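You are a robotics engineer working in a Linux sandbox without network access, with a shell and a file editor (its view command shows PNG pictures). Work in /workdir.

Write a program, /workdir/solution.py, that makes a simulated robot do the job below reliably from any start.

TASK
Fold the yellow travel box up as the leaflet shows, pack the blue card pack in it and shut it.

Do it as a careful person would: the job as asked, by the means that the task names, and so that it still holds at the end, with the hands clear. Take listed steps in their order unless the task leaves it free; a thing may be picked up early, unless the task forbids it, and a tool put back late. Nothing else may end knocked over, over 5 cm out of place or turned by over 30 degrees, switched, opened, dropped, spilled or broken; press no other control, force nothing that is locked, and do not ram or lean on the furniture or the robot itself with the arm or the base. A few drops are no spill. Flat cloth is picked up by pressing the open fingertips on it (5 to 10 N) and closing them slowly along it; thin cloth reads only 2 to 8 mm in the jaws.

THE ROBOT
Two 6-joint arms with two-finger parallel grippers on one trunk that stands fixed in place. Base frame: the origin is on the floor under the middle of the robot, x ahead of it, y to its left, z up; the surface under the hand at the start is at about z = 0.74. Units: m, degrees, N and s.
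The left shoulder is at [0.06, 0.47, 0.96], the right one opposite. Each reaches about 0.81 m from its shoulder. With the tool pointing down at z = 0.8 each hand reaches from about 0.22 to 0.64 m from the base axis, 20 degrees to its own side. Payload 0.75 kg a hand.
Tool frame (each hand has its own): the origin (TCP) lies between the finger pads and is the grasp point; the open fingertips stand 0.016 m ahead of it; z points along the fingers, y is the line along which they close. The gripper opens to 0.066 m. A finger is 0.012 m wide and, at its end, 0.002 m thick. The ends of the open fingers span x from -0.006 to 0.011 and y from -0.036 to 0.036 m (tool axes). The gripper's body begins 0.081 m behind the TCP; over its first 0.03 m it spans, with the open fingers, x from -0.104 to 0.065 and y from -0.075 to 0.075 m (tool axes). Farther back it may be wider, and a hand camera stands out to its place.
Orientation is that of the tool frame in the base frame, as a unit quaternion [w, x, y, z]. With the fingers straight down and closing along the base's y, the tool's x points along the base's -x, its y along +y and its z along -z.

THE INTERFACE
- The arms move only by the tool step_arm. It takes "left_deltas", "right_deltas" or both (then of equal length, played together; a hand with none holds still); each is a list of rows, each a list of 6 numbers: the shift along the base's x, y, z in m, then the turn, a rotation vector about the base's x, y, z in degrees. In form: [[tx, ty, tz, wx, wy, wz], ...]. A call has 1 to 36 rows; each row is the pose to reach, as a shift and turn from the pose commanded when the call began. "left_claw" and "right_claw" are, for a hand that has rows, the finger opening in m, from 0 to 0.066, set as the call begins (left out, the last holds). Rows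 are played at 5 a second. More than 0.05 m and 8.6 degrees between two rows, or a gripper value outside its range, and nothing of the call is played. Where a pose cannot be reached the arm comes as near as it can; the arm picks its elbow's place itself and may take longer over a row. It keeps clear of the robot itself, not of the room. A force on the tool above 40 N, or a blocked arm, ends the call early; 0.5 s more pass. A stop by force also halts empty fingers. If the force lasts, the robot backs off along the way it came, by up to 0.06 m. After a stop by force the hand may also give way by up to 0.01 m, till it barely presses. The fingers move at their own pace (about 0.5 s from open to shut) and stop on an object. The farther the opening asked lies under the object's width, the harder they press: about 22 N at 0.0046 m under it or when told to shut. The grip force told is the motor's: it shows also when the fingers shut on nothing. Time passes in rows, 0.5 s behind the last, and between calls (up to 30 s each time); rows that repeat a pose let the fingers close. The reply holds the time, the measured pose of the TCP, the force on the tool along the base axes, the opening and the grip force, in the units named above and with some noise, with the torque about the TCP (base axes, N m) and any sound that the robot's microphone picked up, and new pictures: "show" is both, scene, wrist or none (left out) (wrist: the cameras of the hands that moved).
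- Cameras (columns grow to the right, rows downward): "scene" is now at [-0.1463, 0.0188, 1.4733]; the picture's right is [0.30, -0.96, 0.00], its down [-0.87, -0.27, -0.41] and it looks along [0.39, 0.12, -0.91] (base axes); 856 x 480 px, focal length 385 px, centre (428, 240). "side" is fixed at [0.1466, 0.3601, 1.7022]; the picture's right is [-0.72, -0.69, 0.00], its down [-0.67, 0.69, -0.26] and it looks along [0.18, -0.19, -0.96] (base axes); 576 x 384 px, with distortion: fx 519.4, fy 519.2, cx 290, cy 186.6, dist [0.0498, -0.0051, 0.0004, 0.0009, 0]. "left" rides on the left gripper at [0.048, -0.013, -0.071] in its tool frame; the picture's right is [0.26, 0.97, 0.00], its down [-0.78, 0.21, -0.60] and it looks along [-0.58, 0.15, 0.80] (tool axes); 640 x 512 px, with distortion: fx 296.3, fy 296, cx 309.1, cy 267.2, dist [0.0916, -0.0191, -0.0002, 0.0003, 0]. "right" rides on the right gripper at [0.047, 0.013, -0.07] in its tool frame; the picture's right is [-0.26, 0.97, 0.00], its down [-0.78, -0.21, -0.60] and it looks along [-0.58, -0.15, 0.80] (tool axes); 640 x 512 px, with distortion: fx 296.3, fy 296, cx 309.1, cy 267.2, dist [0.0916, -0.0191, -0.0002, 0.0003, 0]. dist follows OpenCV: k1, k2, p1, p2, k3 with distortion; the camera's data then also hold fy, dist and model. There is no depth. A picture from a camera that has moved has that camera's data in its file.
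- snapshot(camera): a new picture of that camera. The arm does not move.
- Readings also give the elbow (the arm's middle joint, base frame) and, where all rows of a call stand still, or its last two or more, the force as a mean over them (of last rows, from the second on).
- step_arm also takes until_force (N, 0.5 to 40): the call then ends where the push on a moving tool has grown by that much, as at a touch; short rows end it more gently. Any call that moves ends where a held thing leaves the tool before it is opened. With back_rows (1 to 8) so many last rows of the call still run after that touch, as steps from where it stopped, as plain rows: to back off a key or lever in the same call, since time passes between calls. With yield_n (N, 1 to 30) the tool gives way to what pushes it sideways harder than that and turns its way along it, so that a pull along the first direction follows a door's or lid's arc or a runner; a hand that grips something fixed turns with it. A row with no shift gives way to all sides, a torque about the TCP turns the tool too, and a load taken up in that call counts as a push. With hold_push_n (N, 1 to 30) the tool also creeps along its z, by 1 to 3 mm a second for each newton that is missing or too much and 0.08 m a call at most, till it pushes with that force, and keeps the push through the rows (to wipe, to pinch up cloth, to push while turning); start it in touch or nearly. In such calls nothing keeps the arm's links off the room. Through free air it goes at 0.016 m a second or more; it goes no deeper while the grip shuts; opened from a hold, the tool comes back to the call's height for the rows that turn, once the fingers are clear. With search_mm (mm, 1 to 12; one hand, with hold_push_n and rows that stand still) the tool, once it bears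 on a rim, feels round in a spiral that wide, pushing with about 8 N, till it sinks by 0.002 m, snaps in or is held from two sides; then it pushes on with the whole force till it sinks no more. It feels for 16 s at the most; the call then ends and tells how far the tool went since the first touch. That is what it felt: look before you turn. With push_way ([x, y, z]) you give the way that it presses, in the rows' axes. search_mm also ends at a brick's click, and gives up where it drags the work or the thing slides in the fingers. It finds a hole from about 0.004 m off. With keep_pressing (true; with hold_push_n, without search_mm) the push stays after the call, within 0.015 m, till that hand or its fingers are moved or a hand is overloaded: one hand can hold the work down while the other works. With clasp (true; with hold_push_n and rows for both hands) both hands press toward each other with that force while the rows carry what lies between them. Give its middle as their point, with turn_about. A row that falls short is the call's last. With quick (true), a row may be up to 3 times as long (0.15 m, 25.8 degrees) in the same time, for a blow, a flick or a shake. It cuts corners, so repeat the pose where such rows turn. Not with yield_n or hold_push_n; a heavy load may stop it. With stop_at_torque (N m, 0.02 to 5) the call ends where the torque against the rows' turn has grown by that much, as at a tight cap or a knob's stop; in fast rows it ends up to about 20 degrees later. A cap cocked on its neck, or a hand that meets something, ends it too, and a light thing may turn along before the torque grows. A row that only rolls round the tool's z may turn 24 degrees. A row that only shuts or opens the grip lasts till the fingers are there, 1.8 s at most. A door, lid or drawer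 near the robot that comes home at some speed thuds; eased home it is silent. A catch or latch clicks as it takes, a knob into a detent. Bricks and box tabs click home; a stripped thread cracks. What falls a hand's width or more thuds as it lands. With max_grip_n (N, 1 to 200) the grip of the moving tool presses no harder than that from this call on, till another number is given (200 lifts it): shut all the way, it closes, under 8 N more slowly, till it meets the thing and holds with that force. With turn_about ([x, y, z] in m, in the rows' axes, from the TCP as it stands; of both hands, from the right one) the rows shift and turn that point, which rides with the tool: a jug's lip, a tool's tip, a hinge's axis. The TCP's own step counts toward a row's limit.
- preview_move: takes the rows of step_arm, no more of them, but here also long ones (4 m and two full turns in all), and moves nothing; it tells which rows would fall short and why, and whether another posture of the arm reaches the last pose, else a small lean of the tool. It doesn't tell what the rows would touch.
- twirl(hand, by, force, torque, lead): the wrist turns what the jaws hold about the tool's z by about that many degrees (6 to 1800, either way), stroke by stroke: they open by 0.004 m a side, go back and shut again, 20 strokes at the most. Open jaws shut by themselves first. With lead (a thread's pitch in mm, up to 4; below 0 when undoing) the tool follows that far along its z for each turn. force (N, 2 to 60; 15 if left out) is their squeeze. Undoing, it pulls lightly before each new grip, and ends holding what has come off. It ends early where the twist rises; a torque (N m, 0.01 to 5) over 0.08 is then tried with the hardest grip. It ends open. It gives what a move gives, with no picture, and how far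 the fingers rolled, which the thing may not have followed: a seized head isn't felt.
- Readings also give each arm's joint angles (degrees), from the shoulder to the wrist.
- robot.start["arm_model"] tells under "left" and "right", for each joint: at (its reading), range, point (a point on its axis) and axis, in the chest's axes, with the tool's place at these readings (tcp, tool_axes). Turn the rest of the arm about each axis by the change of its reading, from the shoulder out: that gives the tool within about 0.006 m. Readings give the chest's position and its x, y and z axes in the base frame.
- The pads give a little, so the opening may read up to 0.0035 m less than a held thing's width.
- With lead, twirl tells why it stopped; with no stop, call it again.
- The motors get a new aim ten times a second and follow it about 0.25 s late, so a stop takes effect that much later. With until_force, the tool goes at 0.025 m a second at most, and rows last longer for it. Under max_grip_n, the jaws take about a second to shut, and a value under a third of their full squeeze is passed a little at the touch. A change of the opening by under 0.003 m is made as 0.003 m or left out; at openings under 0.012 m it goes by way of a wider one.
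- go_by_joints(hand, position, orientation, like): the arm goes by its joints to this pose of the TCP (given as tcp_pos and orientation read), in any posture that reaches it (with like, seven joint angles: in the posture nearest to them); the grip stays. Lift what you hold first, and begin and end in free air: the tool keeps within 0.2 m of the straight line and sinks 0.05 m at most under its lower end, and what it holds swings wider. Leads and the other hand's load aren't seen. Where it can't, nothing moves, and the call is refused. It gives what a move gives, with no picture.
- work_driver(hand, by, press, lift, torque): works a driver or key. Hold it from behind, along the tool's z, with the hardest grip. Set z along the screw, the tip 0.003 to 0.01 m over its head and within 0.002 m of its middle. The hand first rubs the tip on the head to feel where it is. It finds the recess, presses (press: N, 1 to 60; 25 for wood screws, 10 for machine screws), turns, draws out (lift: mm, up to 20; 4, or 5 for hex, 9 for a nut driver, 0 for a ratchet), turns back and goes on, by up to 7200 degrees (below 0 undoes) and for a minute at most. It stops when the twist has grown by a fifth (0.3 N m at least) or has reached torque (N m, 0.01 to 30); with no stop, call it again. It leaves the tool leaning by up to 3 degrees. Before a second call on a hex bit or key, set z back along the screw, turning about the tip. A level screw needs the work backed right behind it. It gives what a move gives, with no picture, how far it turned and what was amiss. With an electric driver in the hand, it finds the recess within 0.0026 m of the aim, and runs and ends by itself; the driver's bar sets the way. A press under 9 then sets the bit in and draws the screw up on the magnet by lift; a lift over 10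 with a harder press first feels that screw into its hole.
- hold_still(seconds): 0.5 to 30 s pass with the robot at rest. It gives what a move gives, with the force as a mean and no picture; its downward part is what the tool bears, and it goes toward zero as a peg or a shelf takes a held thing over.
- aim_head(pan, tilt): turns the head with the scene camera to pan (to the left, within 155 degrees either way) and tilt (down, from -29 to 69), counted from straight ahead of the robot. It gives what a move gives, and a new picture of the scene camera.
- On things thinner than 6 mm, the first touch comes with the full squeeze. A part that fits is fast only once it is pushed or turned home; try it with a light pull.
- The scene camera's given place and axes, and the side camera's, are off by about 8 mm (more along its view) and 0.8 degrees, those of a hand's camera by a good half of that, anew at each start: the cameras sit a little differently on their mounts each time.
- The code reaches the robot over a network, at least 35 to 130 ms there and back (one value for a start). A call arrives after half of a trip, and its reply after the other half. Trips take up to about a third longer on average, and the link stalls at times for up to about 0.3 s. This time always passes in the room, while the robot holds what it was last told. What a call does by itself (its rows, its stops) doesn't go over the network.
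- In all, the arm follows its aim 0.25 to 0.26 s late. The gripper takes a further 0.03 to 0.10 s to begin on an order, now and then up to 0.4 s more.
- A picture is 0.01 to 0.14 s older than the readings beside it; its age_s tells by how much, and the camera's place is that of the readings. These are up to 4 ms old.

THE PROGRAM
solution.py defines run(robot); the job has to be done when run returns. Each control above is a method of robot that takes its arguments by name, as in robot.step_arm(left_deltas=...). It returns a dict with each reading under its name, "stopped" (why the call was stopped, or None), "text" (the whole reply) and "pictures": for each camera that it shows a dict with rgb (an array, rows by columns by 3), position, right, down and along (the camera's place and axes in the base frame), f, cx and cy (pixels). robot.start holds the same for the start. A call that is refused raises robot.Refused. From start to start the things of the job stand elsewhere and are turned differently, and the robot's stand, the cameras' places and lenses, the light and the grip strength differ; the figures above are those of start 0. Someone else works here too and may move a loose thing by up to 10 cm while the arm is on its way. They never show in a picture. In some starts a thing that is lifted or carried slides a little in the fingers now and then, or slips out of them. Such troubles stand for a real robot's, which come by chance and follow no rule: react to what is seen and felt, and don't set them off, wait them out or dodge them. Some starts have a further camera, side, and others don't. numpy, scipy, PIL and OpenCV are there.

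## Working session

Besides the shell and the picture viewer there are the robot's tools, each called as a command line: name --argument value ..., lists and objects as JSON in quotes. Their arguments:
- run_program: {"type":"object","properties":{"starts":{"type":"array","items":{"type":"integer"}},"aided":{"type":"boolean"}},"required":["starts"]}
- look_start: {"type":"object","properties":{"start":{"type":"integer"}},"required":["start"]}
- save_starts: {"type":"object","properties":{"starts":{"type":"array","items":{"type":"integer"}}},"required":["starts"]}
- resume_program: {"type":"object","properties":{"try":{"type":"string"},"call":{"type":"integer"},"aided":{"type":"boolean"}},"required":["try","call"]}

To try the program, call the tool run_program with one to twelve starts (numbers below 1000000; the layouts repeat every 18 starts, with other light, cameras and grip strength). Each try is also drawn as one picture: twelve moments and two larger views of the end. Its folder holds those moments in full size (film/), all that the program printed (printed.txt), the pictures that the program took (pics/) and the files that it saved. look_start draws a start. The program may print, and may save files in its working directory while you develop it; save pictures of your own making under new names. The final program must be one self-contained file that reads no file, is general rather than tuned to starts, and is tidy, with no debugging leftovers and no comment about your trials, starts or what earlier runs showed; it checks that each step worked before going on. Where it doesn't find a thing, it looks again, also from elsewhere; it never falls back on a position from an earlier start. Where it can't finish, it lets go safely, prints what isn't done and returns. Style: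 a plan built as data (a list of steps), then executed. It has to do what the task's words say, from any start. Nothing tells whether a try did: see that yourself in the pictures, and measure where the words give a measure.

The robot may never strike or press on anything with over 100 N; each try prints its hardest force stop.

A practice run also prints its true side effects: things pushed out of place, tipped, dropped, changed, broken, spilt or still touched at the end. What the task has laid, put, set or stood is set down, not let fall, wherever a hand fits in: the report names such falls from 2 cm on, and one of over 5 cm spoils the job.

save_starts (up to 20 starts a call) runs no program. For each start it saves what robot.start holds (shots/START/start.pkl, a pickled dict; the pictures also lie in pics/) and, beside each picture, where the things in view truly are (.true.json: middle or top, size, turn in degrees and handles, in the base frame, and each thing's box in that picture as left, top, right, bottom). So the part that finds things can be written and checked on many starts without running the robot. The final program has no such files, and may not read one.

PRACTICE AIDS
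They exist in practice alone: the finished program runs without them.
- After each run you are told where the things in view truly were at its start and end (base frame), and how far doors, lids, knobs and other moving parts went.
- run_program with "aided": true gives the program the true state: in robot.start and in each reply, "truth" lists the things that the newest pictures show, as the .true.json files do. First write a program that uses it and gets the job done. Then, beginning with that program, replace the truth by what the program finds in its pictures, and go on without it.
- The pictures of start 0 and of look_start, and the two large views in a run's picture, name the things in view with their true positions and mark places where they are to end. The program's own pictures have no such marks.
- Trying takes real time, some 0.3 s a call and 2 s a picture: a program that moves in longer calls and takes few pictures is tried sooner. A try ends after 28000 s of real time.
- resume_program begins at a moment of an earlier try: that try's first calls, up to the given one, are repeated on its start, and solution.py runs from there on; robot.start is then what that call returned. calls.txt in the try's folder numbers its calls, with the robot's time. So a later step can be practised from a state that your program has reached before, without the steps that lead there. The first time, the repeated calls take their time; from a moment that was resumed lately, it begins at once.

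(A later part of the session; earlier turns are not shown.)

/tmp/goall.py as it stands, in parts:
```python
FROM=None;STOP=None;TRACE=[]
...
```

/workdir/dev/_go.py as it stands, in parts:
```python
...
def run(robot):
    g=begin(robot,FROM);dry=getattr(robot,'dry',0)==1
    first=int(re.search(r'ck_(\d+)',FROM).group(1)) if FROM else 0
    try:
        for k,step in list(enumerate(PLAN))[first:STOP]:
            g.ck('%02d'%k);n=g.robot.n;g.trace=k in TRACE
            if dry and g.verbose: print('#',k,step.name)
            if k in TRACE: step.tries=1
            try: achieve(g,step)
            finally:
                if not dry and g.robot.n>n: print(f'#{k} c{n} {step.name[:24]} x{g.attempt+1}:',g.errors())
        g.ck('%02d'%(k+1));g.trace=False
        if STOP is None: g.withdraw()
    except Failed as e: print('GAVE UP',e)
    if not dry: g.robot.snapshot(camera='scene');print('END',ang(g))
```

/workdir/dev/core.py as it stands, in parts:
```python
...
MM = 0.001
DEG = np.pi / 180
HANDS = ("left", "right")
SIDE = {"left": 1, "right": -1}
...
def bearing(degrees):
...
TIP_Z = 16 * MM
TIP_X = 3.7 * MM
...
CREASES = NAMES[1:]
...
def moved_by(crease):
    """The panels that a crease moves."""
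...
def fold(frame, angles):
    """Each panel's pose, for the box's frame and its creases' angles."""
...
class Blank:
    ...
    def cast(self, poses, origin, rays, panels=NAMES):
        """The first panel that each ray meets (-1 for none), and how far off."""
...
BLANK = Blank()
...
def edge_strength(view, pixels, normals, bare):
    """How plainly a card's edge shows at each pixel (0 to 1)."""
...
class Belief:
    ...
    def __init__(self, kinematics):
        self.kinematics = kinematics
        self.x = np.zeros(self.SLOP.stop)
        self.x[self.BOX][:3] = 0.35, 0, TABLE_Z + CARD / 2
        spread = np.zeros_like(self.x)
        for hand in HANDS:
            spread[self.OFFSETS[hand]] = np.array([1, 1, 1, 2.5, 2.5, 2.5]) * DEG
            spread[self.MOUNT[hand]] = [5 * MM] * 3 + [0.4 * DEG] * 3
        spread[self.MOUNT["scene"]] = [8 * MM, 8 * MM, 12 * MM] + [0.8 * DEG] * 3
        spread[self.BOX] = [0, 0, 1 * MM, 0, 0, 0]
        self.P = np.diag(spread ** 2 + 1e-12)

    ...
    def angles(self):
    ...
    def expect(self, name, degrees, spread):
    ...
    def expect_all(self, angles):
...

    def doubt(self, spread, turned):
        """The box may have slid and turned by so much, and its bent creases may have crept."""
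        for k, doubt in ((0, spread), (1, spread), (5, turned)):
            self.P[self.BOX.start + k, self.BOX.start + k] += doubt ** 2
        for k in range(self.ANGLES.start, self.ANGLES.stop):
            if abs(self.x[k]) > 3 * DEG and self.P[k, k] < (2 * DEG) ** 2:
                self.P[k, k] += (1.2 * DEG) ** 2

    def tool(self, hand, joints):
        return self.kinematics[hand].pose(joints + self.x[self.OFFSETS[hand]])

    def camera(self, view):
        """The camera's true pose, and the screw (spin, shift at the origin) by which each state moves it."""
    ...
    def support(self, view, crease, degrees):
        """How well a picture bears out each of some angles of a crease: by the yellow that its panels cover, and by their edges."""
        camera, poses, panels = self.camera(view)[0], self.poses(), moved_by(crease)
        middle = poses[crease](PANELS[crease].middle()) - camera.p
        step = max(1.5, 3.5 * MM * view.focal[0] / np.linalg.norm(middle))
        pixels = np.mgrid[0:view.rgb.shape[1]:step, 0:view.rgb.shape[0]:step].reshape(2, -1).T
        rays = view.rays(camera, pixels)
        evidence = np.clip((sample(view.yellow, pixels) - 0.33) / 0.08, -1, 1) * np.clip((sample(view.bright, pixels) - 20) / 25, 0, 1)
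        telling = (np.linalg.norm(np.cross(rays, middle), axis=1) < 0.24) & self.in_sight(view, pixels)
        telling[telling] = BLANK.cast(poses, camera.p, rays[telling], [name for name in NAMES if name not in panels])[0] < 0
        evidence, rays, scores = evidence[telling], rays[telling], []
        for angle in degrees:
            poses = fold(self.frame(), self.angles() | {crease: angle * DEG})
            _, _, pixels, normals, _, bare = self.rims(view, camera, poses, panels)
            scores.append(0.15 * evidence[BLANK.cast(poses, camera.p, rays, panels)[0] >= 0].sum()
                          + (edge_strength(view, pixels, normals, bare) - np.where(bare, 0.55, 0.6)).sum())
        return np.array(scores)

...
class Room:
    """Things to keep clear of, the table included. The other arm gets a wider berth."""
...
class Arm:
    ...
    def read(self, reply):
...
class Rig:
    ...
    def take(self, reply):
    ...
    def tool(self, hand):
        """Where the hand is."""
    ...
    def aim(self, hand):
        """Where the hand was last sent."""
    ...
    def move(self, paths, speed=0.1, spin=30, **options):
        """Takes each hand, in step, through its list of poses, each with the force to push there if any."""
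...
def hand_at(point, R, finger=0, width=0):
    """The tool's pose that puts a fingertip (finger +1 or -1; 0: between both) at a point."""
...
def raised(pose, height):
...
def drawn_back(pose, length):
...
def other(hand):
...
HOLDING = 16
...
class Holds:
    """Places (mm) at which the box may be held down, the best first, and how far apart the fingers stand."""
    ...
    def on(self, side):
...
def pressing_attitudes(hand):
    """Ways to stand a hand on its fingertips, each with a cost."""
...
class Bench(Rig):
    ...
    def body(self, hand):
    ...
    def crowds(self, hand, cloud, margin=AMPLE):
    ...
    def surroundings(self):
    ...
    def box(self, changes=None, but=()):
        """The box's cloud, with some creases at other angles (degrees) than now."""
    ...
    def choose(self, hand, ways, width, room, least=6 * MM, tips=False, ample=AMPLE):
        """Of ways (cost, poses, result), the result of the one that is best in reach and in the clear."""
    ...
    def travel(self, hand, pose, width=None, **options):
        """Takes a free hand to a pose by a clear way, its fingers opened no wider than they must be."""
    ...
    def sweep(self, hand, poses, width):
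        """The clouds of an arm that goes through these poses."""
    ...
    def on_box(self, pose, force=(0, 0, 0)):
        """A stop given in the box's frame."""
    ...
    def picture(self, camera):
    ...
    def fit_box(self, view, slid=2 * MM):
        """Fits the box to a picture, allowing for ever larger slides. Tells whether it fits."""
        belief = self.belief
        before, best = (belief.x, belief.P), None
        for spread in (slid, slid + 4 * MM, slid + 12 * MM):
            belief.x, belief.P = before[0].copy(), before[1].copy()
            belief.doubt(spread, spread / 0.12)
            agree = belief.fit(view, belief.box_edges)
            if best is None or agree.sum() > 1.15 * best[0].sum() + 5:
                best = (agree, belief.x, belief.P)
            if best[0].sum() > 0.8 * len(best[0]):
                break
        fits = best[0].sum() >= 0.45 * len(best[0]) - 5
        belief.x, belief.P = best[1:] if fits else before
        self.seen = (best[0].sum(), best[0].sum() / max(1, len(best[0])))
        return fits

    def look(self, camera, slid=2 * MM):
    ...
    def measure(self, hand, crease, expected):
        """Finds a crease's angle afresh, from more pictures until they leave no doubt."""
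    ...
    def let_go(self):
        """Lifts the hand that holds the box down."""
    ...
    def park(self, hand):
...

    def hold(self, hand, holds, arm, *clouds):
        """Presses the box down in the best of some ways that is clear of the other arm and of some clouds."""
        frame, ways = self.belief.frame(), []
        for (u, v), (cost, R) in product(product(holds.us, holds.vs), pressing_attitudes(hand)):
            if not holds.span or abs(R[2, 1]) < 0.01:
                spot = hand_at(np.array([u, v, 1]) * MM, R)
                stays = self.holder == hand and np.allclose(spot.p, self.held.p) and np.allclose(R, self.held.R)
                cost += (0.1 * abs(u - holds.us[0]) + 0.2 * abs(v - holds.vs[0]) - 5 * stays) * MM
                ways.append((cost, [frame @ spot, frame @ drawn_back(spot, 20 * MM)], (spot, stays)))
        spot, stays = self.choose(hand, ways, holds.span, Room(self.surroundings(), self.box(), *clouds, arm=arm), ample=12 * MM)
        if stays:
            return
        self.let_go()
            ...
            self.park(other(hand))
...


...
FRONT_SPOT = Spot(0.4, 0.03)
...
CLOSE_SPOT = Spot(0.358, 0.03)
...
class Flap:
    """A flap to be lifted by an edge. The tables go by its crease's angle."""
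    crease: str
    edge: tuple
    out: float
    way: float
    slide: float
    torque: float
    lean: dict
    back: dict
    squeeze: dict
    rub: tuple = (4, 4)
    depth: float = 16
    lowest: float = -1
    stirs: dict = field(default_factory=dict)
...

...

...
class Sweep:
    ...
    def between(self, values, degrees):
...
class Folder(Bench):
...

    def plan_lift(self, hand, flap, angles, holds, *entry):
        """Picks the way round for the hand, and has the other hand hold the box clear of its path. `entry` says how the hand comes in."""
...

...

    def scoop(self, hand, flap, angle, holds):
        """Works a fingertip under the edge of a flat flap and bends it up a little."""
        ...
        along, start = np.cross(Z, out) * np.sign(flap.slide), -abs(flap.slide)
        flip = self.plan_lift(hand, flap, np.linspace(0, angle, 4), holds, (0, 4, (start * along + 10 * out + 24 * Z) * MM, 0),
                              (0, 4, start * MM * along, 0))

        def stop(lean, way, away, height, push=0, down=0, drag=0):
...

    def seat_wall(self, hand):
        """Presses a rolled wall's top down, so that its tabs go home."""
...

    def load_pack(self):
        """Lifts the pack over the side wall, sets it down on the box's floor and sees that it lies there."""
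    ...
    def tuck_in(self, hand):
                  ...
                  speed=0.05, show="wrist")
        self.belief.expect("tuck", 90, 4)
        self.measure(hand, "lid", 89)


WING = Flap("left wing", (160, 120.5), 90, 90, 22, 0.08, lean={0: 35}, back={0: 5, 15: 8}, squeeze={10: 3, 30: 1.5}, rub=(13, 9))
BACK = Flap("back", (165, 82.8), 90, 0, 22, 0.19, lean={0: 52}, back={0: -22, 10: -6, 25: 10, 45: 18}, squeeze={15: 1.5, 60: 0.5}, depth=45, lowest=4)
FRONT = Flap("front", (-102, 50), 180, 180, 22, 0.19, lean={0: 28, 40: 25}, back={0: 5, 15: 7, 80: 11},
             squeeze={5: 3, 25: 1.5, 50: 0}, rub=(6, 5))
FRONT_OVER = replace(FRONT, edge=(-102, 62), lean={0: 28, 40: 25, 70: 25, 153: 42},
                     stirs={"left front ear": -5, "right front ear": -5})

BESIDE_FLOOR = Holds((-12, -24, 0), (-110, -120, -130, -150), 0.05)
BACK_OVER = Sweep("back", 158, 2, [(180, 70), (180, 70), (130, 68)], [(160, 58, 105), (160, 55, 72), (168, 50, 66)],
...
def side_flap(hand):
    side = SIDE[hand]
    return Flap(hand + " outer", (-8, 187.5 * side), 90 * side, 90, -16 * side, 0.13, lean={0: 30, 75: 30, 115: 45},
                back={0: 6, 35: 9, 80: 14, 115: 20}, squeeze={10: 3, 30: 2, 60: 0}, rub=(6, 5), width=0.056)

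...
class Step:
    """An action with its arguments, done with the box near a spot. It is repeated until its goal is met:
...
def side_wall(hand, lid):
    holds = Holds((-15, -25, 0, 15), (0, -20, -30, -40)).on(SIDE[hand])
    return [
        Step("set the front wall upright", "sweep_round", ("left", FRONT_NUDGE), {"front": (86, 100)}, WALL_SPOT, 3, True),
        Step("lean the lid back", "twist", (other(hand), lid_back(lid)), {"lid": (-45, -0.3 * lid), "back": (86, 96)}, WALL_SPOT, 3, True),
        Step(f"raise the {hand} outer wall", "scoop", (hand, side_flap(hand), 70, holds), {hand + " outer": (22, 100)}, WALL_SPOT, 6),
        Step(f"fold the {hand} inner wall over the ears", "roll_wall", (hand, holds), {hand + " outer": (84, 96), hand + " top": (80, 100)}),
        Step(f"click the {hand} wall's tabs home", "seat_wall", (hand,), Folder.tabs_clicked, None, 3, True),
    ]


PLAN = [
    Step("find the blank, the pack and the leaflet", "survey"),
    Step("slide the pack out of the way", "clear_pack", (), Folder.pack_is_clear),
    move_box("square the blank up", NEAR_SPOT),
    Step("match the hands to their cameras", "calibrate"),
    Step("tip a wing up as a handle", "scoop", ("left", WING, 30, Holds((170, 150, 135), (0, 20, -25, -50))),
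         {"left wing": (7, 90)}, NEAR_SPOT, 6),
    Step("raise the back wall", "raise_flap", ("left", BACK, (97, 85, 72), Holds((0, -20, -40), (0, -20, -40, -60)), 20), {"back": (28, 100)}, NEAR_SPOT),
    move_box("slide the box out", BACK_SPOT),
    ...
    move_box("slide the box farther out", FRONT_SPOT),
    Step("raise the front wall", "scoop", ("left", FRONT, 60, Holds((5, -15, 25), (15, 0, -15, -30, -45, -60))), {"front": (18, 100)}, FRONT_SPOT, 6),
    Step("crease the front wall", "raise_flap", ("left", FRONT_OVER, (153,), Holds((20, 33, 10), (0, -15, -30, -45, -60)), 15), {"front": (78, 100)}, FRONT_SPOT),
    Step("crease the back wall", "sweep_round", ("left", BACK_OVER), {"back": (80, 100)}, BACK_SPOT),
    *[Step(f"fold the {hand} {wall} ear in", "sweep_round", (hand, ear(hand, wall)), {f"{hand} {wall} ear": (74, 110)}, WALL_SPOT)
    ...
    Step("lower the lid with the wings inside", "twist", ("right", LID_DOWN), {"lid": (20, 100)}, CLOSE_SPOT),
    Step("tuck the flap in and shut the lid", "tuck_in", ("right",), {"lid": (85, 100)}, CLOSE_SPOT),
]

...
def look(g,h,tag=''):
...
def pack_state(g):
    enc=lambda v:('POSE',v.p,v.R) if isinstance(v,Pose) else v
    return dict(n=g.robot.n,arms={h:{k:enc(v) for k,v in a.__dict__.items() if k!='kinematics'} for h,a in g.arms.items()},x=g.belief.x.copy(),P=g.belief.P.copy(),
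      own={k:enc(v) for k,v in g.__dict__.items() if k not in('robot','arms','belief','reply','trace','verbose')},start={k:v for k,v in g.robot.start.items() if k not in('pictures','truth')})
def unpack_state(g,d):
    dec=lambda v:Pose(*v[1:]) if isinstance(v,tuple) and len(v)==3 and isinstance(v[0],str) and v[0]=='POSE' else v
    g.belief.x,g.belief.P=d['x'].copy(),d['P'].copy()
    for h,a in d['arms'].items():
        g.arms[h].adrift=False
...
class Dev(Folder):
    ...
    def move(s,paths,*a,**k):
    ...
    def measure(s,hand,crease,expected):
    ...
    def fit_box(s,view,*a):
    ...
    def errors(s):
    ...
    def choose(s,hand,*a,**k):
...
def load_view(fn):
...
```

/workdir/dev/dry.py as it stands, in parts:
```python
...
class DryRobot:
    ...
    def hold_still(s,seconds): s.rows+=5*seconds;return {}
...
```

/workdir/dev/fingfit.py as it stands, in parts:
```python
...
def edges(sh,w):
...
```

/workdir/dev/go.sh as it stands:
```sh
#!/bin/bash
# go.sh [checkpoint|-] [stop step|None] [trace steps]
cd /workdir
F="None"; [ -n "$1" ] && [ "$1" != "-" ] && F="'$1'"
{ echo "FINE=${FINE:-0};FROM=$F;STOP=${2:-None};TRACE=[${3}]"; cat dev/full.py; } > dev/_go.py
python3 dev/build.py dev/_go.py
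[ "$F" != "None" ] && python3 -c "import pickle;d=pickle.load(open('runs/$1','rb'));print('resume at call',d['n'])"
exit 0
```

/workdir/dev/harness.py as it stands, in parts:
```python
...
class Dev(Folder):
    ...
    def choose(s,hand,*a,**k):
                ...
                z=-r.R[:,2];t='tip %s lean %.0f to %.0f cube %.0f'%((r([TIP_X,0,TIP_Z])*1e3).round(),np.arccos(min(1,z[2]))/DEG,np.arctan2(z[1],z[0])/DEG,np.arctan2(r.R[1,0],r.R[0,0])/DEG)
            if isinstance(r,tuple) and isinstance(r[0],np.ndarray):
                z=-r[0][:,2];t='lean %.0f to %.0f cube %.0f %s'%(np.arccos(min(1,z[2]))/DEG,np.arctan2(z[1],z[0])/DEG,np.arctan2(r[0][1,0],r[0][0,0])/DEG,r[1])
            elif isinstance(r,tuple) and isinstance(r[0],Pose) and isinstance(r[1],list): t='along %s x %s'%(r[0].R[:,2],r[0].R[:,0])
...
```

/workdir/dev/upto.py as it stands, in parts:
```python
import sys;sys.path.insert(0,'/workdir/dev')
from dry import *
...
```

View /tmp/a.png

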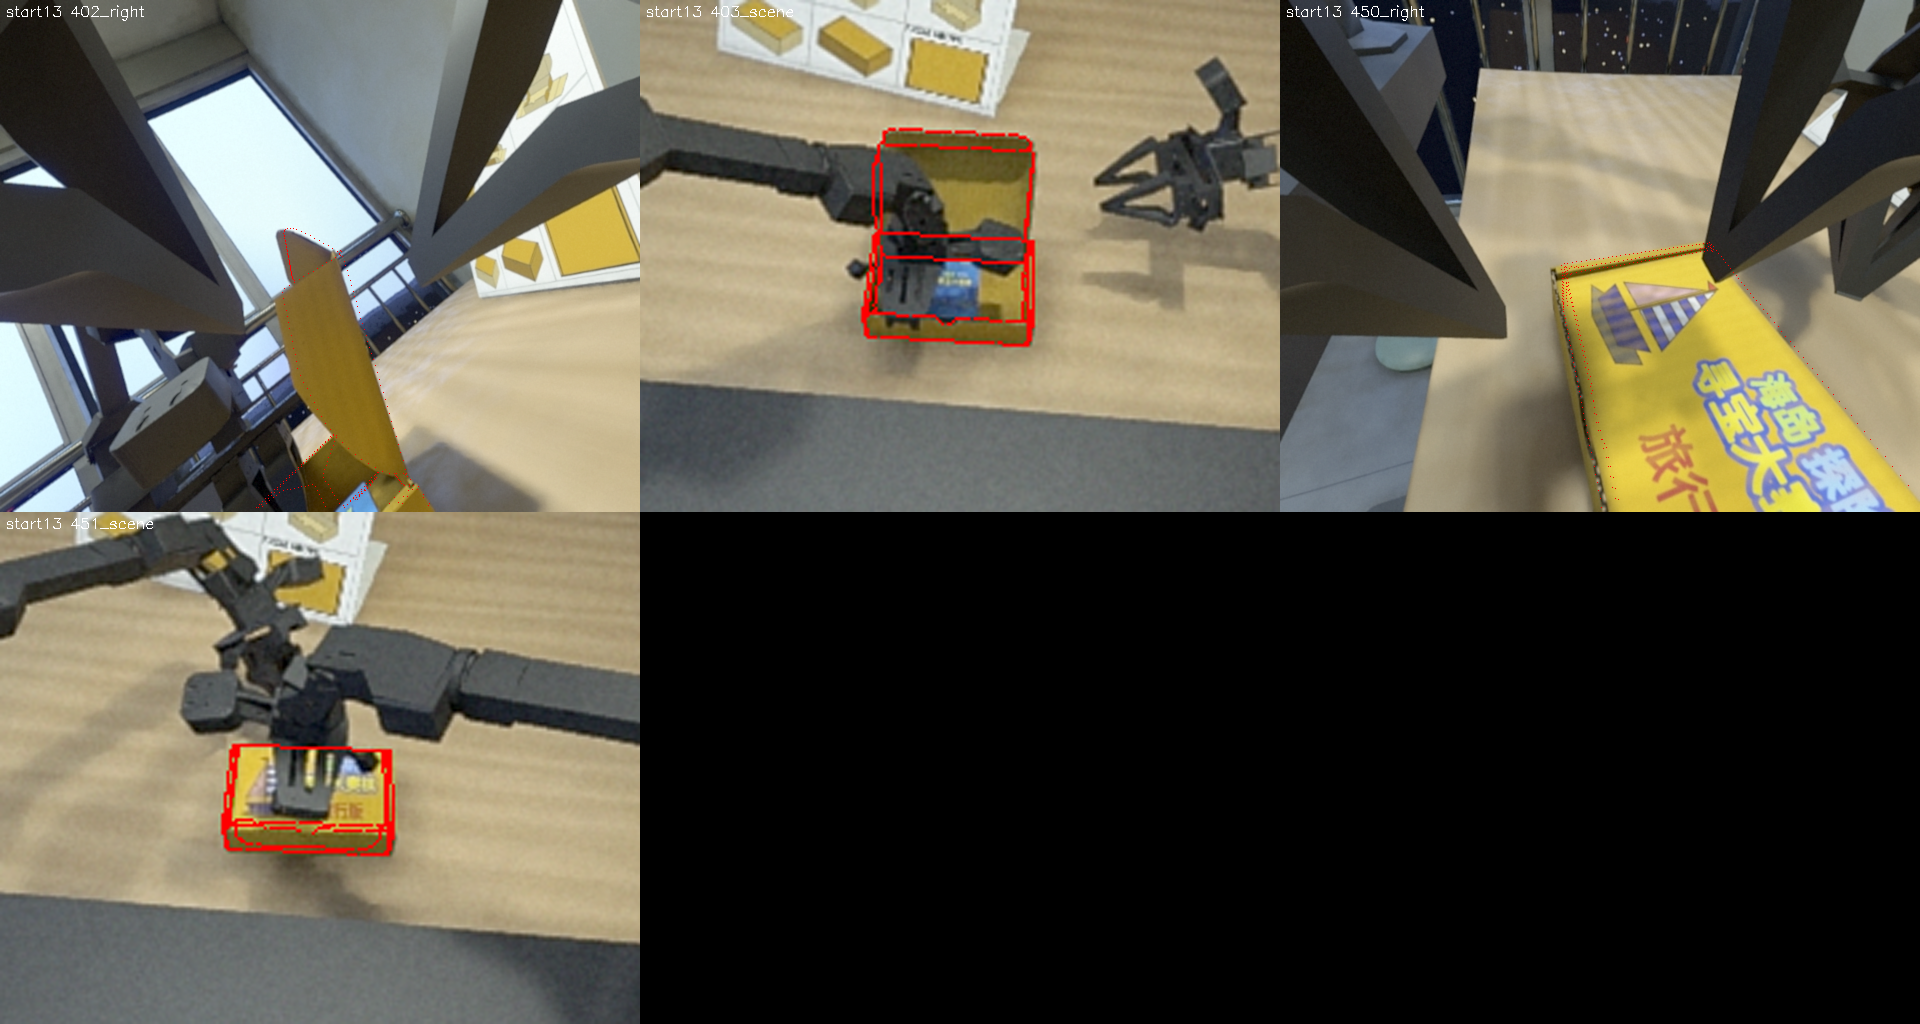

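```bash
cd /workdir && cp -r src src_v3 && python3 - <<'E'
import sys;sys.path.insert(0,'/workdir/dev');from sub import *
f='src/30_vision.py'
sub(f,"        self.kinematics = kinematics\n        self.x = np.zeros(self.SLOP.stop)","        self.kinematics, self.locked = kinematics, set()\n        self.x = np.zeros(self.SLOP.stop)")
between(f,"    def doubt(self, spread, turned):","    def tool(self, hand, joints):",'''    def lock(self, *names):
        """These creases are held square from now on."""
        self.locked |= set(names)
        for name in names:
            self.expect(name, 90, 1)

    def doubt(self, spread, crept):
        """The box may have slid by so much, and its loose bent creases may have crept."""
        for k, doubt in ((0, spread), (1, spread), (5, spread / 0.12)):
            self.P[self.BOX.start + k, self.BOX.start + k] += doubt ** 2
        for k, name in enumerate(CREASES, self.ANGLES.start):
            if abs(self.x[k]) > 3 * DEG and name not in self.locked:
                self.P[k, k] += crept ** 2 * (self.P[k, k] < 3 * crept ** 2)

''')
sub(f,"""            scores.append(0.15 * evidence[BLANK.cast(poses, camera.p, rays, panels)[0] >= 0].sum()
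                          + (edge_strength(view, pixels, normals, bare) - np.where(bare, 0.55, 0.6)).sum())""",
"""            edges = edge_strength(view, pixels, normals, bare) - np.where(bare, 0.55, 0.6)
            scores.append(0.15 * evidence[BLANK.cast(poses, camera.p, rays, panels)[0] >= 0].sum() + edges[bare | (crease != "lid")].sum())""")
sub(f,'''by the yellow that its panels cover, and by their edges."""''','''by the yellow that its panels cover, and by their edges.
        Of the lid's edges only those against the room count, as its print looks like the others."""''')
f='src/45_bench.py'
sub(f,"for spread in (slid, slid + 4 * MM, slid + 12 * MM):","for spread, crept in ((slid, 1.2 * DEG), (slid + 4 * MM, 3 * DEG), (slid + 12 * MM, 6 * DEG)):")
sub(f,"belief.doubt(spread, spread / 0.12)","belief.doubt(spread, crept)")
between(f,"    def hold(self, hand, holds, arm, *clouds):","ENDOFFILE",'') if 0 else None
s=open(f).read();s=s[:s.index("    def hold(self, hand, holds, arm, *clouds):")]+'''    def holding(self, hand, spot):
        return self.holder == hand and np.allclose(spot.p, self.held.p) and np.allclose(spot.R, self.held.R)

    def pick_hold(self, hand, holds, arm, *clouds):
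        """The best of some ways to press the box down that is clear of the other arm and of some clouds."""
        frame, ways = self.belief.frame(), []
        for (u, v), (cost, R) in product(product(holds.us, holds.vs), pressing_attitudes(hand)):
            if not holds.span or abs(R[2, 1]) < 0.01:
                spot = hand_at(np.array([u, v, 1]) * MM, R)
                cost += (0.1 * abs(u - holds.us[0]) + 0.2 * abs(v - holds.vs[0]) - 5 * self.holding(hand, spot)) * MM
                ways.append((cost, [frame @ spot, frame @ drawn_back(spot, 20 * MM)], spot))
        return self.choose(hand, ways, holds.span, Room(self.surroundings(), self.box(), *clouds, arm=arm), ample=12 * MM)

    def press_down(self, hand, spot):
        self.move({hand: [self.on_box(drawn_back(spot, 8 * MM)), self.on_box(spot, -7 * Z)]}, speed=0.04)
        self.move({hand: [(self.tool(hand), -HOLDING * Z)]})
        self.holder, self.held = hand, spot

    def hold(self, hand, holds, *obstacles):
        """Has a hand hold the box down, clear of the other arm's sweep and of some clouds."""
        spot = self.pick_hold(hand, holds, *obstacles)
        if self.holding(hand, spot):
            return
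        self.let_go()
        poses = [self.belief.frame() @ each for each in (spot, drawn_back(spot, 20 * MM))]
        if self.crowds(other(hand), np.vstack(self.sweep(hand, poses, holds.span))):
            self.park(other(hand))
        self.travel(hand, poses[1], holds.span, show="wrist")
        self.look(hand)
        self.press_down(hand, spot)
'''
open(f,'w').write(s)
f='src/50_job.py'
between(f,"    def plan_lift(self, hand, flap, angles, holds, *entry):","    def scoop(self",'''    def plan_lift(self, hand, flap, angles, *entry):
        """Picks the way round for the hand, which comes in by `entry`. Also gives what the other hand must keep clear of."""
        frame, ways = self.belief.frame(), []
        for flip in (1, -1):
            poses = [frame @ flap.stop(angle, flip, *more)[0] for angle, *more in [*entry, *zip(angles)]]
            middle = frame(np.array([np.mean(flap.holds.us), np.mean(flap.holds.vs), 0]) * MM)
            ways.append((4 * MM * (poses[0].R[:, 0] @ (middle - poses[0].p) < 0), poses, (flip, poses)))
        flip, poses = self.choose(hand, ways, flap.width, Room(self.surroundings(), self.box(but=moved_by(flap.crease))))
        return flip, [self.sweep(hand, poses, flap.width)] + [self.box({flap.crease: angle}) for angle in angles]

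    def swing_up(self, hand, flap, flip, first, last, dwell):
        """Swings a flap up from one angle to another, holds it there a while and lets it spring back."""
        def stop(angle):
            pose, push = flap.stop(angle, flip)
            line, out = self.held.p - pose([TIP_X, flip * flap.width / 2, TIP_Z]), bearing(flap.out)
            aside = np.cross(Z, out) * np.clip(line @ np.cross(Z, out) / abs(line @ out), -1, 1)
            return self.on_box(pose, push - flap.steer * min(0, push @ out) * aside)

        for a, b in zip((first, 30, 90, 130), (30, 90, 130, last)):
            a, b = max(a, first), min(b, last)
            if a < b:
                glance = 60 < b < last - 15
                self.move({hand: [stop(each) for each in np.linspace(a, b, 7)]}, speed=0.03, spin=20, show="wrist" if glance else "none")
                if glance:
                    self.belief.expect(flap.crease, b - 4, 8)
                    self.fit_box(self.picture(hand))
        self.take(self.robot.hold_still(seconds=dwell))
        rest = 4 + (0.44 + 0.0065 * dwell) * last
        self.belief.expect_all({flap.crease: rest} | flap.stirs)
        self.move({hand: [self.on_box(flap.stop(each, flip)[0]) for each in np.linspace(last, max(5, rest - 16), 6)]}, speed=0.06)
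        self.move({hand: [drawn_back(self.aim(hand), (flap.depth + 24) * MM)]}, show="wrist")
        self.measure(hand, flap.crease, rest)

    def raise_flap(self, hand, flap, angles, dwell):
        """Reaches under a flap that already stands off the table, and swings it up to the first of some angles that there is room for."""
        first, shift = self.belief.angle(flap.crease)[0] - 10, flap.depth * MM * bearing(flap.out)
        for angle in angles:
            try:
                flip, obstacles = self.plan_lift(hand, flap, np.linspace(first, angle, 6), (first, None, shift))
                self.hold(other(hand), flap.holds, *obstacles)
                break
            except NoRoom:
                if angle == angles[-1]:
                    raise
        outside = flap.stop(first, flip, shift=shift)[0]
        self.travel(hand, self.belief.frame() @ raised(outside, 20 * MM), flap.width, show="wrist")
        self.look(hand)
        self.move({hand: [self.on_box(outside), self.on_box(flap.stop(first, flip)[0])]}, speed=0.04)
        self.swing_up(hand, flap, flip, first, angle, dwell)

    def tip_and_raise(self, hand, flap, angle, dwell):
        """While the other hand tips the box back by its lid, a fingertip slips under the front flap; then it swings the flap up."""
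        if self.belief.angle(flap.crease)[0] > 20:
            return self.raise_flap(hand, flap, (angle,), dwell)
        helper, first, shift = other(hand), 15, flap.depth * MM * bearing(flap.out)

        def tipping(way, *tilts):
            back = self.belief.angles()["back"]
            lids = [fold(self.belief.frame(), self.belief.angles() | {"back": back - tilt * DEG})["lid"] for tilt in tilts]
            return [hand_at(lid(way[0] * MM), self.belief.frame().R @ way[1]) for lid in lids]

        self.let_go()
        flip, obstacles = self.plan_lift(hand, flap, np.linspace(first, angle, 7), (first, None, shift))
        spot, ways = self.pick_hold(helper, flap.holds, *obstacles), []
        for (k, (u, v)), (cost, R) in product(enumerate(product((200, 235), (15, 40))), pressing_attitudes(helper)):
            way = np.array([u, v * SIDE[helper], 2]), R
            ways.append((cost + k * MM, tipping(way, -2, -9), way))
        way = self.choose(helper, ways, 0, Room(self.surroundings(), self.box(), arm=obstacles[0][:2]), 12 * MM)
        outside = flap.stop(first, flip, shift=shift)[0]
        self.travel(hand, self.belief.frame() @ raised(outside, 20 * MM), flap.width, show="wrist")
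        self.look(hand)
        self.move({hand: [self.on_box(outside)]}, speed=0.04)
        self.travel(helper, tipping(way, -15)[0], 0, show="wrist")
        self.belief.expect("back", self.belief.angle("back")[0], 5)
        self.look(helper)
        self.move({helper: tipping(way, -4, 3, 10 + 2 * self.attempt)}, speed=0.04)
        self.move({hand: [self.on_box(flap.stop(first, flip)[0])]}, speed=0.03)
        self.move({helper: tipping(way, 3, -4, -12)}, speed=0.03)
        self.travel(helper, self.belief.frame() @ drawn_back(spot, 25 * MM), 0)
        self.press_down(helper, spot)
        self.belief.expect(flap.crease, first, 6)
        self.look(hand, 4 * MM)
        self.swing_up(hand, flap, flip, first, angle, dwell)

''')
sub(f,"def scoop(self, hand, flap, angle, holds):","def scoop(self, hand, flap, angle):")
sub(f,"""        flip = self.plan_lift(hand, flap, np.linspace(0, angle, 4), holds, (0, 4, (start * along + 10 * out + 24 * Z) * MM, 0),
                              (0, 4, start * MM * along, 0))
""","""        flip, obstacles = self.plan_lift(hand, flap, np.linspace(0, angle, 4), (0, 4, (start * along + 10 * out + 24 * Z) * MM, 0),
                                         (0, 4, start * MM * along, 0))
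        self.hold(other(hand), flap.holds, *obstacles)
""")
sub(f,"""    out: float
    way: float
    slide: float
    torque: float
    lean: dict
    back: dict
    squeeze: dict
    rub: tuple = (4, 4)
""","""    out: float
    torque: float
    holds: Holds
    lean: dict
    back: dict
    squeeze: dict
    slide: float = 0
    rub: tuple = ()
    steer: float = 0
""")
between(f,'WING = Flap(','BESIDE_FLOOR =','''WING = Flap("left wing", (160, 120.5), 90, 0.08, Holds((170, 150, 135), (0, 20, -25, -50)),
            lean={0: 35}, back={0: 5, 15: 8}, squeeze={10: 3, 30: 1.5}, slide=22, rub=(13, 9))
BACK = Flap("back", (165, 82.8), 90, 0.19, Holds((0, -20, -40), (0, -20, -40, -60)),
            lean={0: 52}, back={0: -22, 10: -6, 25: 10, 45: 18}, squeeze={15: 1.5, 60: 0.5}, depth=45, lowest=4)
FRONT = Flap("front", (-102, 62), 180, 0.19, Holds((20, 33, 10), (0, -15, -30, -45, -60)),
             lean={0: 28, 40: 25, 70: 25, 153: 42}, back={0: 10, 80: 11}, squeeze={5: 3, 25: 1.5, 50: 0}, steer=0.7,
             stirs={"left front ear": -5, "right front ear": -5})


''')
sub(f,'''90 * side, 90, -16 * side, 0.13, lean={0: 30, 75: 30, 115: 45},
                back={0: 6, 35: 9, 80: 14, 115: 20}, squeeze={10: 3, 30: 2, 60: 0}, rub=(6, 5), width=0.056)''',
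'''90 * side, 0.13, Holds((-15, -25, 0, 15), (0, -20, -30, -40)).on(side),
                lean={0: 30}, back={0: 6, 35: 9, 80: 14}, squeeze={10: 3, 30: 2, 60: 0}, slide=-16 * side, rub=(6, 5), width=0.056)''')
f='src/60_plan.py'
sub(f,"    holds = Holds((-15, -25, 0, 15), (0, -20, -30, -40)).on(SIDE[hand])\n","    flap = side_flap(hand)\n")
sub(f,"(hand, side_flap(hand), 70, holds)","(hand, flap, 70)")
sub(f,'"roll_wall", (hand, holds)','"roll_wall", (hand, flap.holds)')
sub(f,'''("left", WING, 30, Holds((170, 150, 135), (0, 20, -25, -50))),
         {''','''("left", WING, 30), {''')
sub(f,'(97, 85, 72), Holds((0, -20, -40), (0, -20, -40, -60)), 20)','(97, 85, 72), 20)')
between(f,'    Step("raise the front wall"','    Step("crease the back wall"','''    Step("crease the front wall", "tip_and_raise", ("left", FRONT, 153, 20), {"front": (82, 100)}, FRONT_SPOT, 6),
''')
E
grep -n "doubt(" src/*.py dev/*.py | grep -v core.py | head; cat dev/dry.py; sed -n 1,60p dev/upto.py
```

```text
src/30_vision.py:172:    def doubt(self, spread, crept):
src/45_bench.py:166:            belief.doubt(spread, crept)
dev/e6.py:7:        g.move({'left':[L((-112,40,15))]});v=g.view('left');g.belief.doubt(2*MM,1*DEG);g.belief.fit(v,g.belief.box_edges)
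dev/e7.py:8:    b=g.belief;v=g.view('scene');b.doubt(spread,turned*DEG);n=b.fit(v,b.box_edges);print('head',len(n),b.frame().p*1e3,b.x[b.BOX][5]/DEG,ang(g))
dev/e8.py:6:        g.move({'right':[L(e+o*10+Z*30),L(e+o*10+Z*15)]},show='wrist');v=g.view('right',g.reply);b.doubt(2*MM,1*DEG);b.fit(v,b.box_edges)
dev/harness.py:83:    b=g.belief;b.doubt(2*MM,1*DEG);v=shot(g,h,tag);n=b.fit(v,b.box_edges);return n
dev/miss.py:5:    fn=glob.glob('/workdir/runs/'+fn.replace(':','/views/')+'*')[0];g,v=load_view(fn);b=g.belief;b.doubt(.002,.016);ag=b.fit(v,b.box_edges)
"""dry run: python3 dev/dry.py devfile layouts..."""
import sys,json;sys.path.insert(0,'/workdir/dev')
from core import *
import core
class DryRobot:
    dry=1;n=0;truth={};rows=0;Refused=ZeroDivisionError
    def hold_still(s,seconds): s.rows+=5*seconds;return {}
class Dry(Dev):
    def follow(s,rows,grip=None,pause=0,**o):
        for h,w in (grip or {}).items(): s.arms[h].width=w
        n=len(next(iter(rows.values())));s.robot.rows+=n+pause+3;s.robot.n+=1;worst=1
        for k in range(n):
            for h,p in rows.items():
                a=s.arms[h];old=a.kinematics.pose(a.aim);a.aim=a.joints=p[k][0]-s.belief.x[Belief.OFFSETS[h]];a.push=p[k][1];g=old.gap(a.kinematics.pose(a.aim))
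                if g[0]>.046 or g[1]>10*DEG: print('   BIG ROW',g)
                if a.aim[4]<8*DEG: s.warn(f'{h} wrist straight')
            if k%2==0 or k==n-1:
                for h in rows:
                    b=s.body(h);c=cKDTree(s.body(other(h))).query(b,distance_upper_bound=.03)[0].min()
                    if c<.012: s.warn(f'hands {c*1e3:.0f}')
                    c=cKDTree(ROBOT_PLATE).query(b,distance_upper_bound=.03)[0].min()
                    if c<.012: s.warn(f'plate {h} {c*1e3:.0f}')
        s.reply={}
    warned=None
    def warn(s,t):
        k=(s.robot.n,t.split()[0])
        if k!=s.warned: print('   WARN call',s.robot.n,t)
        s.warned=k
    def jump(s,h,pose,**k): a=s.arms[h];a.joints=a.kinematics.posture(pose)[0];a.rest();a.adrift=False
    def take(s,r): pass
    def picture(s,c): return None
    def look(s,*a,**k): pass
    def fit_box(s,*a,**k): return True
    def measure(s,hand,crease,expected): s.belief.expect(crease,{'front':88,'back':min(expected,89)}.get(crease,expected) if expected>70 else expected,1)
    def truths(s): pass
    def locate_pack(s,c):
        p=s.aim('right').p
        if np.linalg.norm(p[:2]-PACK_SPOT)<.02: s.pack=Pose([*PACK_SPOT,TABLE_Z],s.pack.R)
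        if s.belief.angle('left top')[0]>80 and np.linalg.norm(p[:2]-s.belief.frame().p[:2])<.07: s.pack=s.belief.frame()
        return True
    def carry(s,h,*a): s.arms[h].width=.053;super().carry(h,*a)
    def seat_wall(s,h): super().seat_wall(h);s.clicks=2
    def recover(s,c): raise KeyError
    def survey(s):
        for h in HANDS: s.jump(h,parking(h))
        s.belief.fit=lambda *a:None;s.calibrate_roughly()
def make(n):
    st=pickle.load(open(f'/workdir/shots/{n}/start.pkl','rb'));r=DryRobot();r.start=st;g=r.rig=Dry(r);b=g.belief
    d=json.load(open(f'/workdir/shots/{n}/pics/000_scene.true.json'));d=d if isinstance(d,list) else d['things'];T={t['name']:t for t in d}
    t=T['yellow travel box'];b.place(*t['centre'][:2],(t['yaw']+90)*DEG,.001,.01);t=T['blue card pack'];g.pack=Pose([*t['centre'][:2],TABLE_Z],turn((t['yaw']+90)*DEG*Z))
    g.leaflet=FL(b,Rig.view(g,'scene',st));g.reply={}
    return r
FL=find_leaflet
if __name__=='__main__':
    ns=dict(core.__dict__);exec(open(sys.argv[1]).read(),ns)
    for n in sys.argv[2:]:
        r=make(int(n));t=time.time();print('== layout',n)
        r.rig.verbose=bool(os.environ.get('V'))
        try: ns['run'](r)
        except (Failed,KeyError) as e:
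            import traceback;print('   FAILED',e,[f.name for f in traceback.extract_tb(e.__traceback__)][1:])
        print('   calls',r.n,'robot time %.0f cpu %.0f'%(r.rows/5,time.time()-t))
import sys;sys.path.insert(0,'/workdir/dev')
from dry import *
def upto(n,k,fresh=False):
    g=make(n).rig;fn=f'/tmp/dry_{n}_{k}.pkl'
    if fresh or not os.path.exists(fn):
        for step in PLAN[:k]: achieve(g,step)
        pickle.dump(pack_state(g),open(fn,'wb'))
    unpack_state(g,pickle.load(open(fn,'rb')));return g
```

```bash
cd /workdir && python3 - <<'E'
import sys;sys.path.insert(0,'/workdir/dev');from sub import *
f='src/50_job.py'
between(f,"    def seat_wall(self, hand):","    def load_pack(self):",'''    def press_on(self, hand, spot, force, seconds):
        """Presses the closed fingers down on a spot (mm) of the box."""
        spot = np.array(spot) * MM
        ways = [(cost, [self.belief.frame() @ hand_at(spot, R)], hand_at(spot, R)) for cost, R in pressing_attitudes(hand)
                if abs(R[0, 1]) > 0.9 and abs(R[1, 2]) < 0.1]
        pose = self.choose(hand, ways, 0, Room(self.surroundings(), self.box(), arm=[self.body(other(hand))]))
        self.travel(hand, self.belief.frame() @ raised(pose, 0.045), 0, show="wrist")
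        self.look(hand)
        self.move({hand: [self.on_box(raised(pose, 6 * MM)), self.on_box(pose, -force * Z)]}, speed=0.03, pause=5 * seconds)
        self.move({hand: [self.on_box(raised(pose, 2 * MM)), self.on_box(raised(pose, 0.05))]}, show="wrist")

    def seat_wall(self, hand):
        """Presses a rolled wall's top down, so that its tabs go home."""
        self.press_on(hand, (-5, 86.5 * SIDE[hand], 48), 9 + 3.5 * self.attempt, 1)
        self.look(hand)

    def tabs_clicked(self):
        return self.clicks >= 2

    def trust_wall(self, hand):
        """From now on a side wall stays square; once both do, so do the front and the back."""
        self.belief.lock(*[f"{hand} {name}" for name in ("outer", "top", "inner", "front ear", "back ear")])
        if other(hand) + " outer" in self.belief.locked:
            self.belief.lock("front", "back")

''')
sub(f,"""        self.belief.expect("tuck", 90, 4)
        self.measure(hand, "lid", 89)
""","""        self.belief.expect("tuck", 90, 4)
        self.measure(hand, "lid", 90)
        if self.belief.angle("lid")[0] < 70:
            self.measure(hand, "tuck", 55)

    def press_lid(self, hand):
        self.press_on(hand, (-35, 10 * SIDE[hand], 47), 6 + 2 * self.attempt, 6)
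        self.measure(hand, "lid", 90)
""")
f='src/60_plan.py'
sub(f,"""Folder.tabs_clicked, None, 3, True),
""","""Folder.tabs_clicked, None, 3, True),
        Step(f"note that the {hand} wall stands", "trust_wall", (hand,)),
""")
sub(f,"""{"lid": (85, 100)}, CLOSE_SPOT),
""","""{"lid": (70, 100)}, CLOSE_SPOT),
    Step("press the lid home", "press_lid", ("right",), {"lid": (86, 100)}),
""")
f='dev/harness.py'
sub(f,"x=g.belief.x.copy(),P=g.belief.P.copy(),\n","x=g.belief.x.copy(),P=g.belief.P.copy(),locked=set(g.belief.locked),\n")
sub(f,"    g.belief.x,g.belief.P=d['x'].copy(),d['P'].copy()\n","    g.belief.x,g.belief.P=d['x'].copy(),d['P'].copy();g.belief.locked=set(d.get('locked',()))\n")
f='dev/full.py'
sub(f,"    try:\n        for k,step","    if FROM and int(FROM[:3])<=76 and first>10: first+=-1+(first>20)+(first>25)\n    try:\n        for k,step")
E
dev/go.sh - 11; python3 - <<'E'
import sys;sys.path.insert(0,'/workdir/dev')
from core import *
for k,s in enumerate(PLAN): print(k,s.name,end='; ')
print()
for fn,cr,e in (('450_right','lid',90),('451_scene','lid',90),('444_right','lid',90),('446_right','lid',90),('402_right','right wing',86)):
    g,v=load_view(f'/workdir/runs/076_start13/views/{fn}.pkl')
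    for h in HANDS: g.trust_wall(h)
    g.belief.expect(cr,e,6);ok=g.fit_box(v);d=np.arange(60,100,2.);s=g.belief.support(v,cr,d)
    print(fn,ok,g.seen,g.errors(),g.belief.angle(cr),s.round())
E
(timeout 500 python3 -u dev/dry.py dev/_go.py 0 5 > /tmp/d0.txt 2>&1 &) ; V=1 timeout 500 python3 -u dev/dry.py dev/_go.py 2 | tail -22; sleep 50; cat /tmp/d0.txt
```

```text
0 find the blank, the pack and the leaflet; 1 slide the pack out of the way; 2 square the blank up; 3 match the hands to their cameras; 4 tip a wing up as a handle; 5 raise the back wall; 6 slide the box out; 7 raise the back wall clear of the leaflet; 8 slide the box farther out; 9 crease the front wall; 10 crease the back wall; 11 fold the left front ear in; 12 fold the left back ear in; 13 fold the right front ear in; 14 fold the right back ear in; 15 set the front wall upright; 16 lean the lid back; 17 raise the right outer wall; 18 fold the right inner wall over the ears; 19 click the right wall's tabs home; 20 note that the right wall stands; 21 set the front wall upright; 22 lean the lid back; 23 raise the left outer wall; 24 fold the left inner wall over the ears; 25 click the left wall's tabs home; 26 note that the left wall stands; 27 put the pack in the box; 28 draw the box nearer; 29 crease the tuck flap; 30 bend the right wing in; 31 bend the left wing in; 32 crease the left wing; 33 crease the right wing; 34 lower the lid with the wings inside; 35 tuck the flap in and shut the lid; 36 press the lid home; 
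450_right True (np.int64(155), np.float64(0.9064327485380117)) box 352 32 3 rt=88 ri=92 rw=92(96!) (np.float64(90.00000000000003), np.float64(6.000000000273568)) [ -7.   1.   3.  -2.  -8. -13. -13. -10.  -7.  -0.   9.  17.  23.  17.  16.  16.  16.  16.  16.  16.]
451_scene True (np.int64(63), np.float64(0.984375)) box 352 32 3 lw=89 rt=88 ri=92 rw=92(96!) (np.float64(90.49789832995879), np.float64(5.585020508586805)) [1. 1. 0. 0. 0. 1. 1. 1. 1. 1. 1. 1. 1. 1. 0. 0. 0. 0. 0. 0.]
   c0 fit right 24 0.25 LOST
444_right False (np.int64(24), np.float64(0.25)) box 357 33 3 lid=74(90!) tuck=100(45!) lw=88 rt=88 ri=92 rw=92(96!) (np.float64(90.0), np.float64(6.000000000273568)) [-66. -60. -56. -53. -49. -46. -43. -39. -36. -36. -36. -35. -34. -33. -33. -32. -31. -29. -27. -25.]
   c0 fit right 39 0.29 LOST
446_right False (np.int64(39), np.float64(0.28888888888888886)) box 353 33 3 lid=75(90!) tuck=100(45!) lw=88 rt=88 ri=92 rw=92(96!) (np.float64(90.0), np.float64(6.000000000273568)) [-89. -85. -81. -77. -73. -68. -65. -59. -55. -53. -53. -51. -49. -48. -45. -42. -41. -38. -36. -35.]
   c0 fit right 54 0.35 LOST
402_right False (np.int64(54), np.float64(0.35294117647058826)) box 352 34 1 lid=-20 tuck=44 lw=85 rt=88 ri=92 rw=92(86!) (np.float64(86.0), np.float64(6.000000000273568)) [-30. -29. -28. -29. -30. -29. -28. -27. -26. -26. -25. -25. -24. -24. -24. -23. -23. -23. -23. -22.]
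# 0 find the blank, the pack and the leaflet
  chose left clear 25 cost 0.0 ease 47 tip [409. 289. 891.] lean 10 to 100 cube 160
  chose right clear 25 cost 2.0 ease 21 tip [409.  89. 891.] lean 30 to -100 cube -163
# 1 slide the pack out of the way
# 2 square the blank up
  chose left clear 25 cost 0.1 ease 14 tip [  0. 150.   1.] lean 0 to -180 cube 120
  chose right clear 25 cost 2.9 ease 1 tip [   0. -150.    1.] lean 34 to -160 cube -115
# 3 match the hands to their cameras
# 4 tip a wing up as a handle
  chose left clear 25 cost 0.0 ease 15 [1]
  chose right clear 12 cost 3.8 ease 8 tip [170.   0.   1.] lean 45 to -110 cube -124
# 5 raise the back wall
  chose left clear 17 cost 0.0 ease 22 [1]
  chose right clear 12 cost 4.1 ease 18 tip [0. 0. 1.] lean 45 to -160 cube 173
# 6 slide the box out
  chose left clear 21 cost 2.9 ease 5 tip [  0. 150.   1.] lean 34 to 160 cube 148
  chose right clear 25 cost 1.6 ease 23 tip [   0. -150.    1.] lean 15 to -90 cube -90
# 7 raise the back wall clear of the leaflet
# 8 slide the box farther out
# 9 crease the front wall
  chose left clear 18 cost 4.0 ease 28 [-1]
  chose right clear 11 cost 12.3 ease 21 tip [ 20. -45.   1.] lean 24 to -90 cube -0
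== layout 0
   WARN call 42 plate right 9
   WARN call 43 plate right 9
   WARN call 50 plate right 10
   calls 107 robot time 332 cpu 34
== layout 5
   WARN call 42 plate right 11
   WARN call 43 plate right 7
   WARN call 50 plate right 7
   calls 107 robot time 336 cpu 34Traceback (most recent call last):
  File "/workdir/dev/dry.py", line 59, in <module>
    try: ns['run'](r)
         ~~~~~~~~~^^^
  File "<string>", line 11, in run
  File "/workdir/dev/core.py", line 2011, in achieve
    getattr(folder, step.action)(*step.arguments)
    ~~~~~~~~~~~~~~~~~~~~~~~~~~~~^^^^^^^^^^^^^^^^^
  File "/workdir/dev/core.py", line 1575, in tip_and_raise
    way = self.choose(helper, ways, 0, Room(self.surroundings(), self.box(), arm=obstacles[0][:2]), 12 * MM)
  File "/workdir/dev/core.py", line 2185, in choose
    z=-r[0][:,2];t='lean %.0f to %.0f cube %.0f %s'%(np.arccos(min(1,z[2]))/DEG,np.arctan2(z[1],z[0])/DEG,np.arctan2(r[0][1,0],r[0][0,0])/DEG,r[1])
       ~~~~^^^^^
IndexError: too many indices for array: array is 1-dimensional, but 2 were indexed
```

```bash
cd /workdir && python3 - <<'E'
import sys;sys.path.insert(0,'/workdir/dev');from sub import *
sub('dev/harness.py',"if isinstance(r,tuple) and isinstance(r[0],np.ndarray):\n                z=-r[0][:,2];t='lean %.0f to %.0f cube %.0f %s'%(np.arccos(min(1,z[2]))/DEG,np.arctan2(z[1],z[0])/DEG,np.arctan2(r[0][1,0],r[0][0,0])/DEG,r[1])",
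"if isinstance(r,tuple) and isinstance(r[0],np.ndarray):\n                z=-r[1][:,2];t='lean %.0f to %.0f cube %.0f %s'%(np.arccos(min(1,z[2]))/DEG,np.arctan2(z[1],z[0])/DEG,np.arctan2(r[1][1,0],r[1][0,0])/DEG,r[0])")
E
dev/go.sh - 10; V=1 timeout 500 python3 -u dev/dry.py dev/_go.py 2 0 | grep -A5 "^# 9"; dev/go.sh 068_start2/ck_09.pkl 10 9; cat dev/miss.py
```

```text
# 9 crease the front wall
  chose left clear 18 cost 4.0 ease 28 [-1]
  chose right clear 11 cost 12.3 ease 21 tip [ 20. -45.   1.] lean 24 to -90 cube -0
  chose right clear 25 cost 2.9 ease 22 lean 34 to -135 cube -117 [200 -15   2]
   calls 74 robot time 215 cpu 37
== layout 0
--
# 9 crease the front wall
  chose left clear 18 cost 4.0 ease 28 [-1]
  chose right clear 12 cost 15.5 ease 23 tip [ 20. -60.   1.] lean 34 to -90 cube 154
  chose right clear 25 cost 2.9 ease 22 lean 34 to -160 cube -115 [200 -15   2]
   calls 90 robot time 275 cpu 33
resume at call 66
import sys;sys.path.insert(0,'/workdir/dev')
from core import *
ims=[]
for fn in sys.argv[1:]:
    fn=glob.glob('/workdir/runs/'+fn.replace(':','/views/')+'*')[0];g,v=load_view(fn);b=g.belief;b.doubt(.002,.016);ag=b.fit(v,b.box_edges)
    own,pts,px,n,pull,bare=b.rims(v,b.camera(v)[0],b.poses());miss,found=card_edges(v,px,n,np.full(len(px),3.),bare)
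    im=(255*(v.rgb/255.)**.7).astype(np.uint8)
    for p,m,f in zip(px,miss,found): cv2.circle(im,tuple(int(x) for x in p),2,(0,0,255) if f and abs(m)<1.5 else (255,0,255) if f else (255,0,0),-1)
    ims.append(im[::-1,::-1][200:] if v.camera!='scene' else im);print(ag.sum(),len(ag))
sheet(ims,'/tmp/a.png',2)
```

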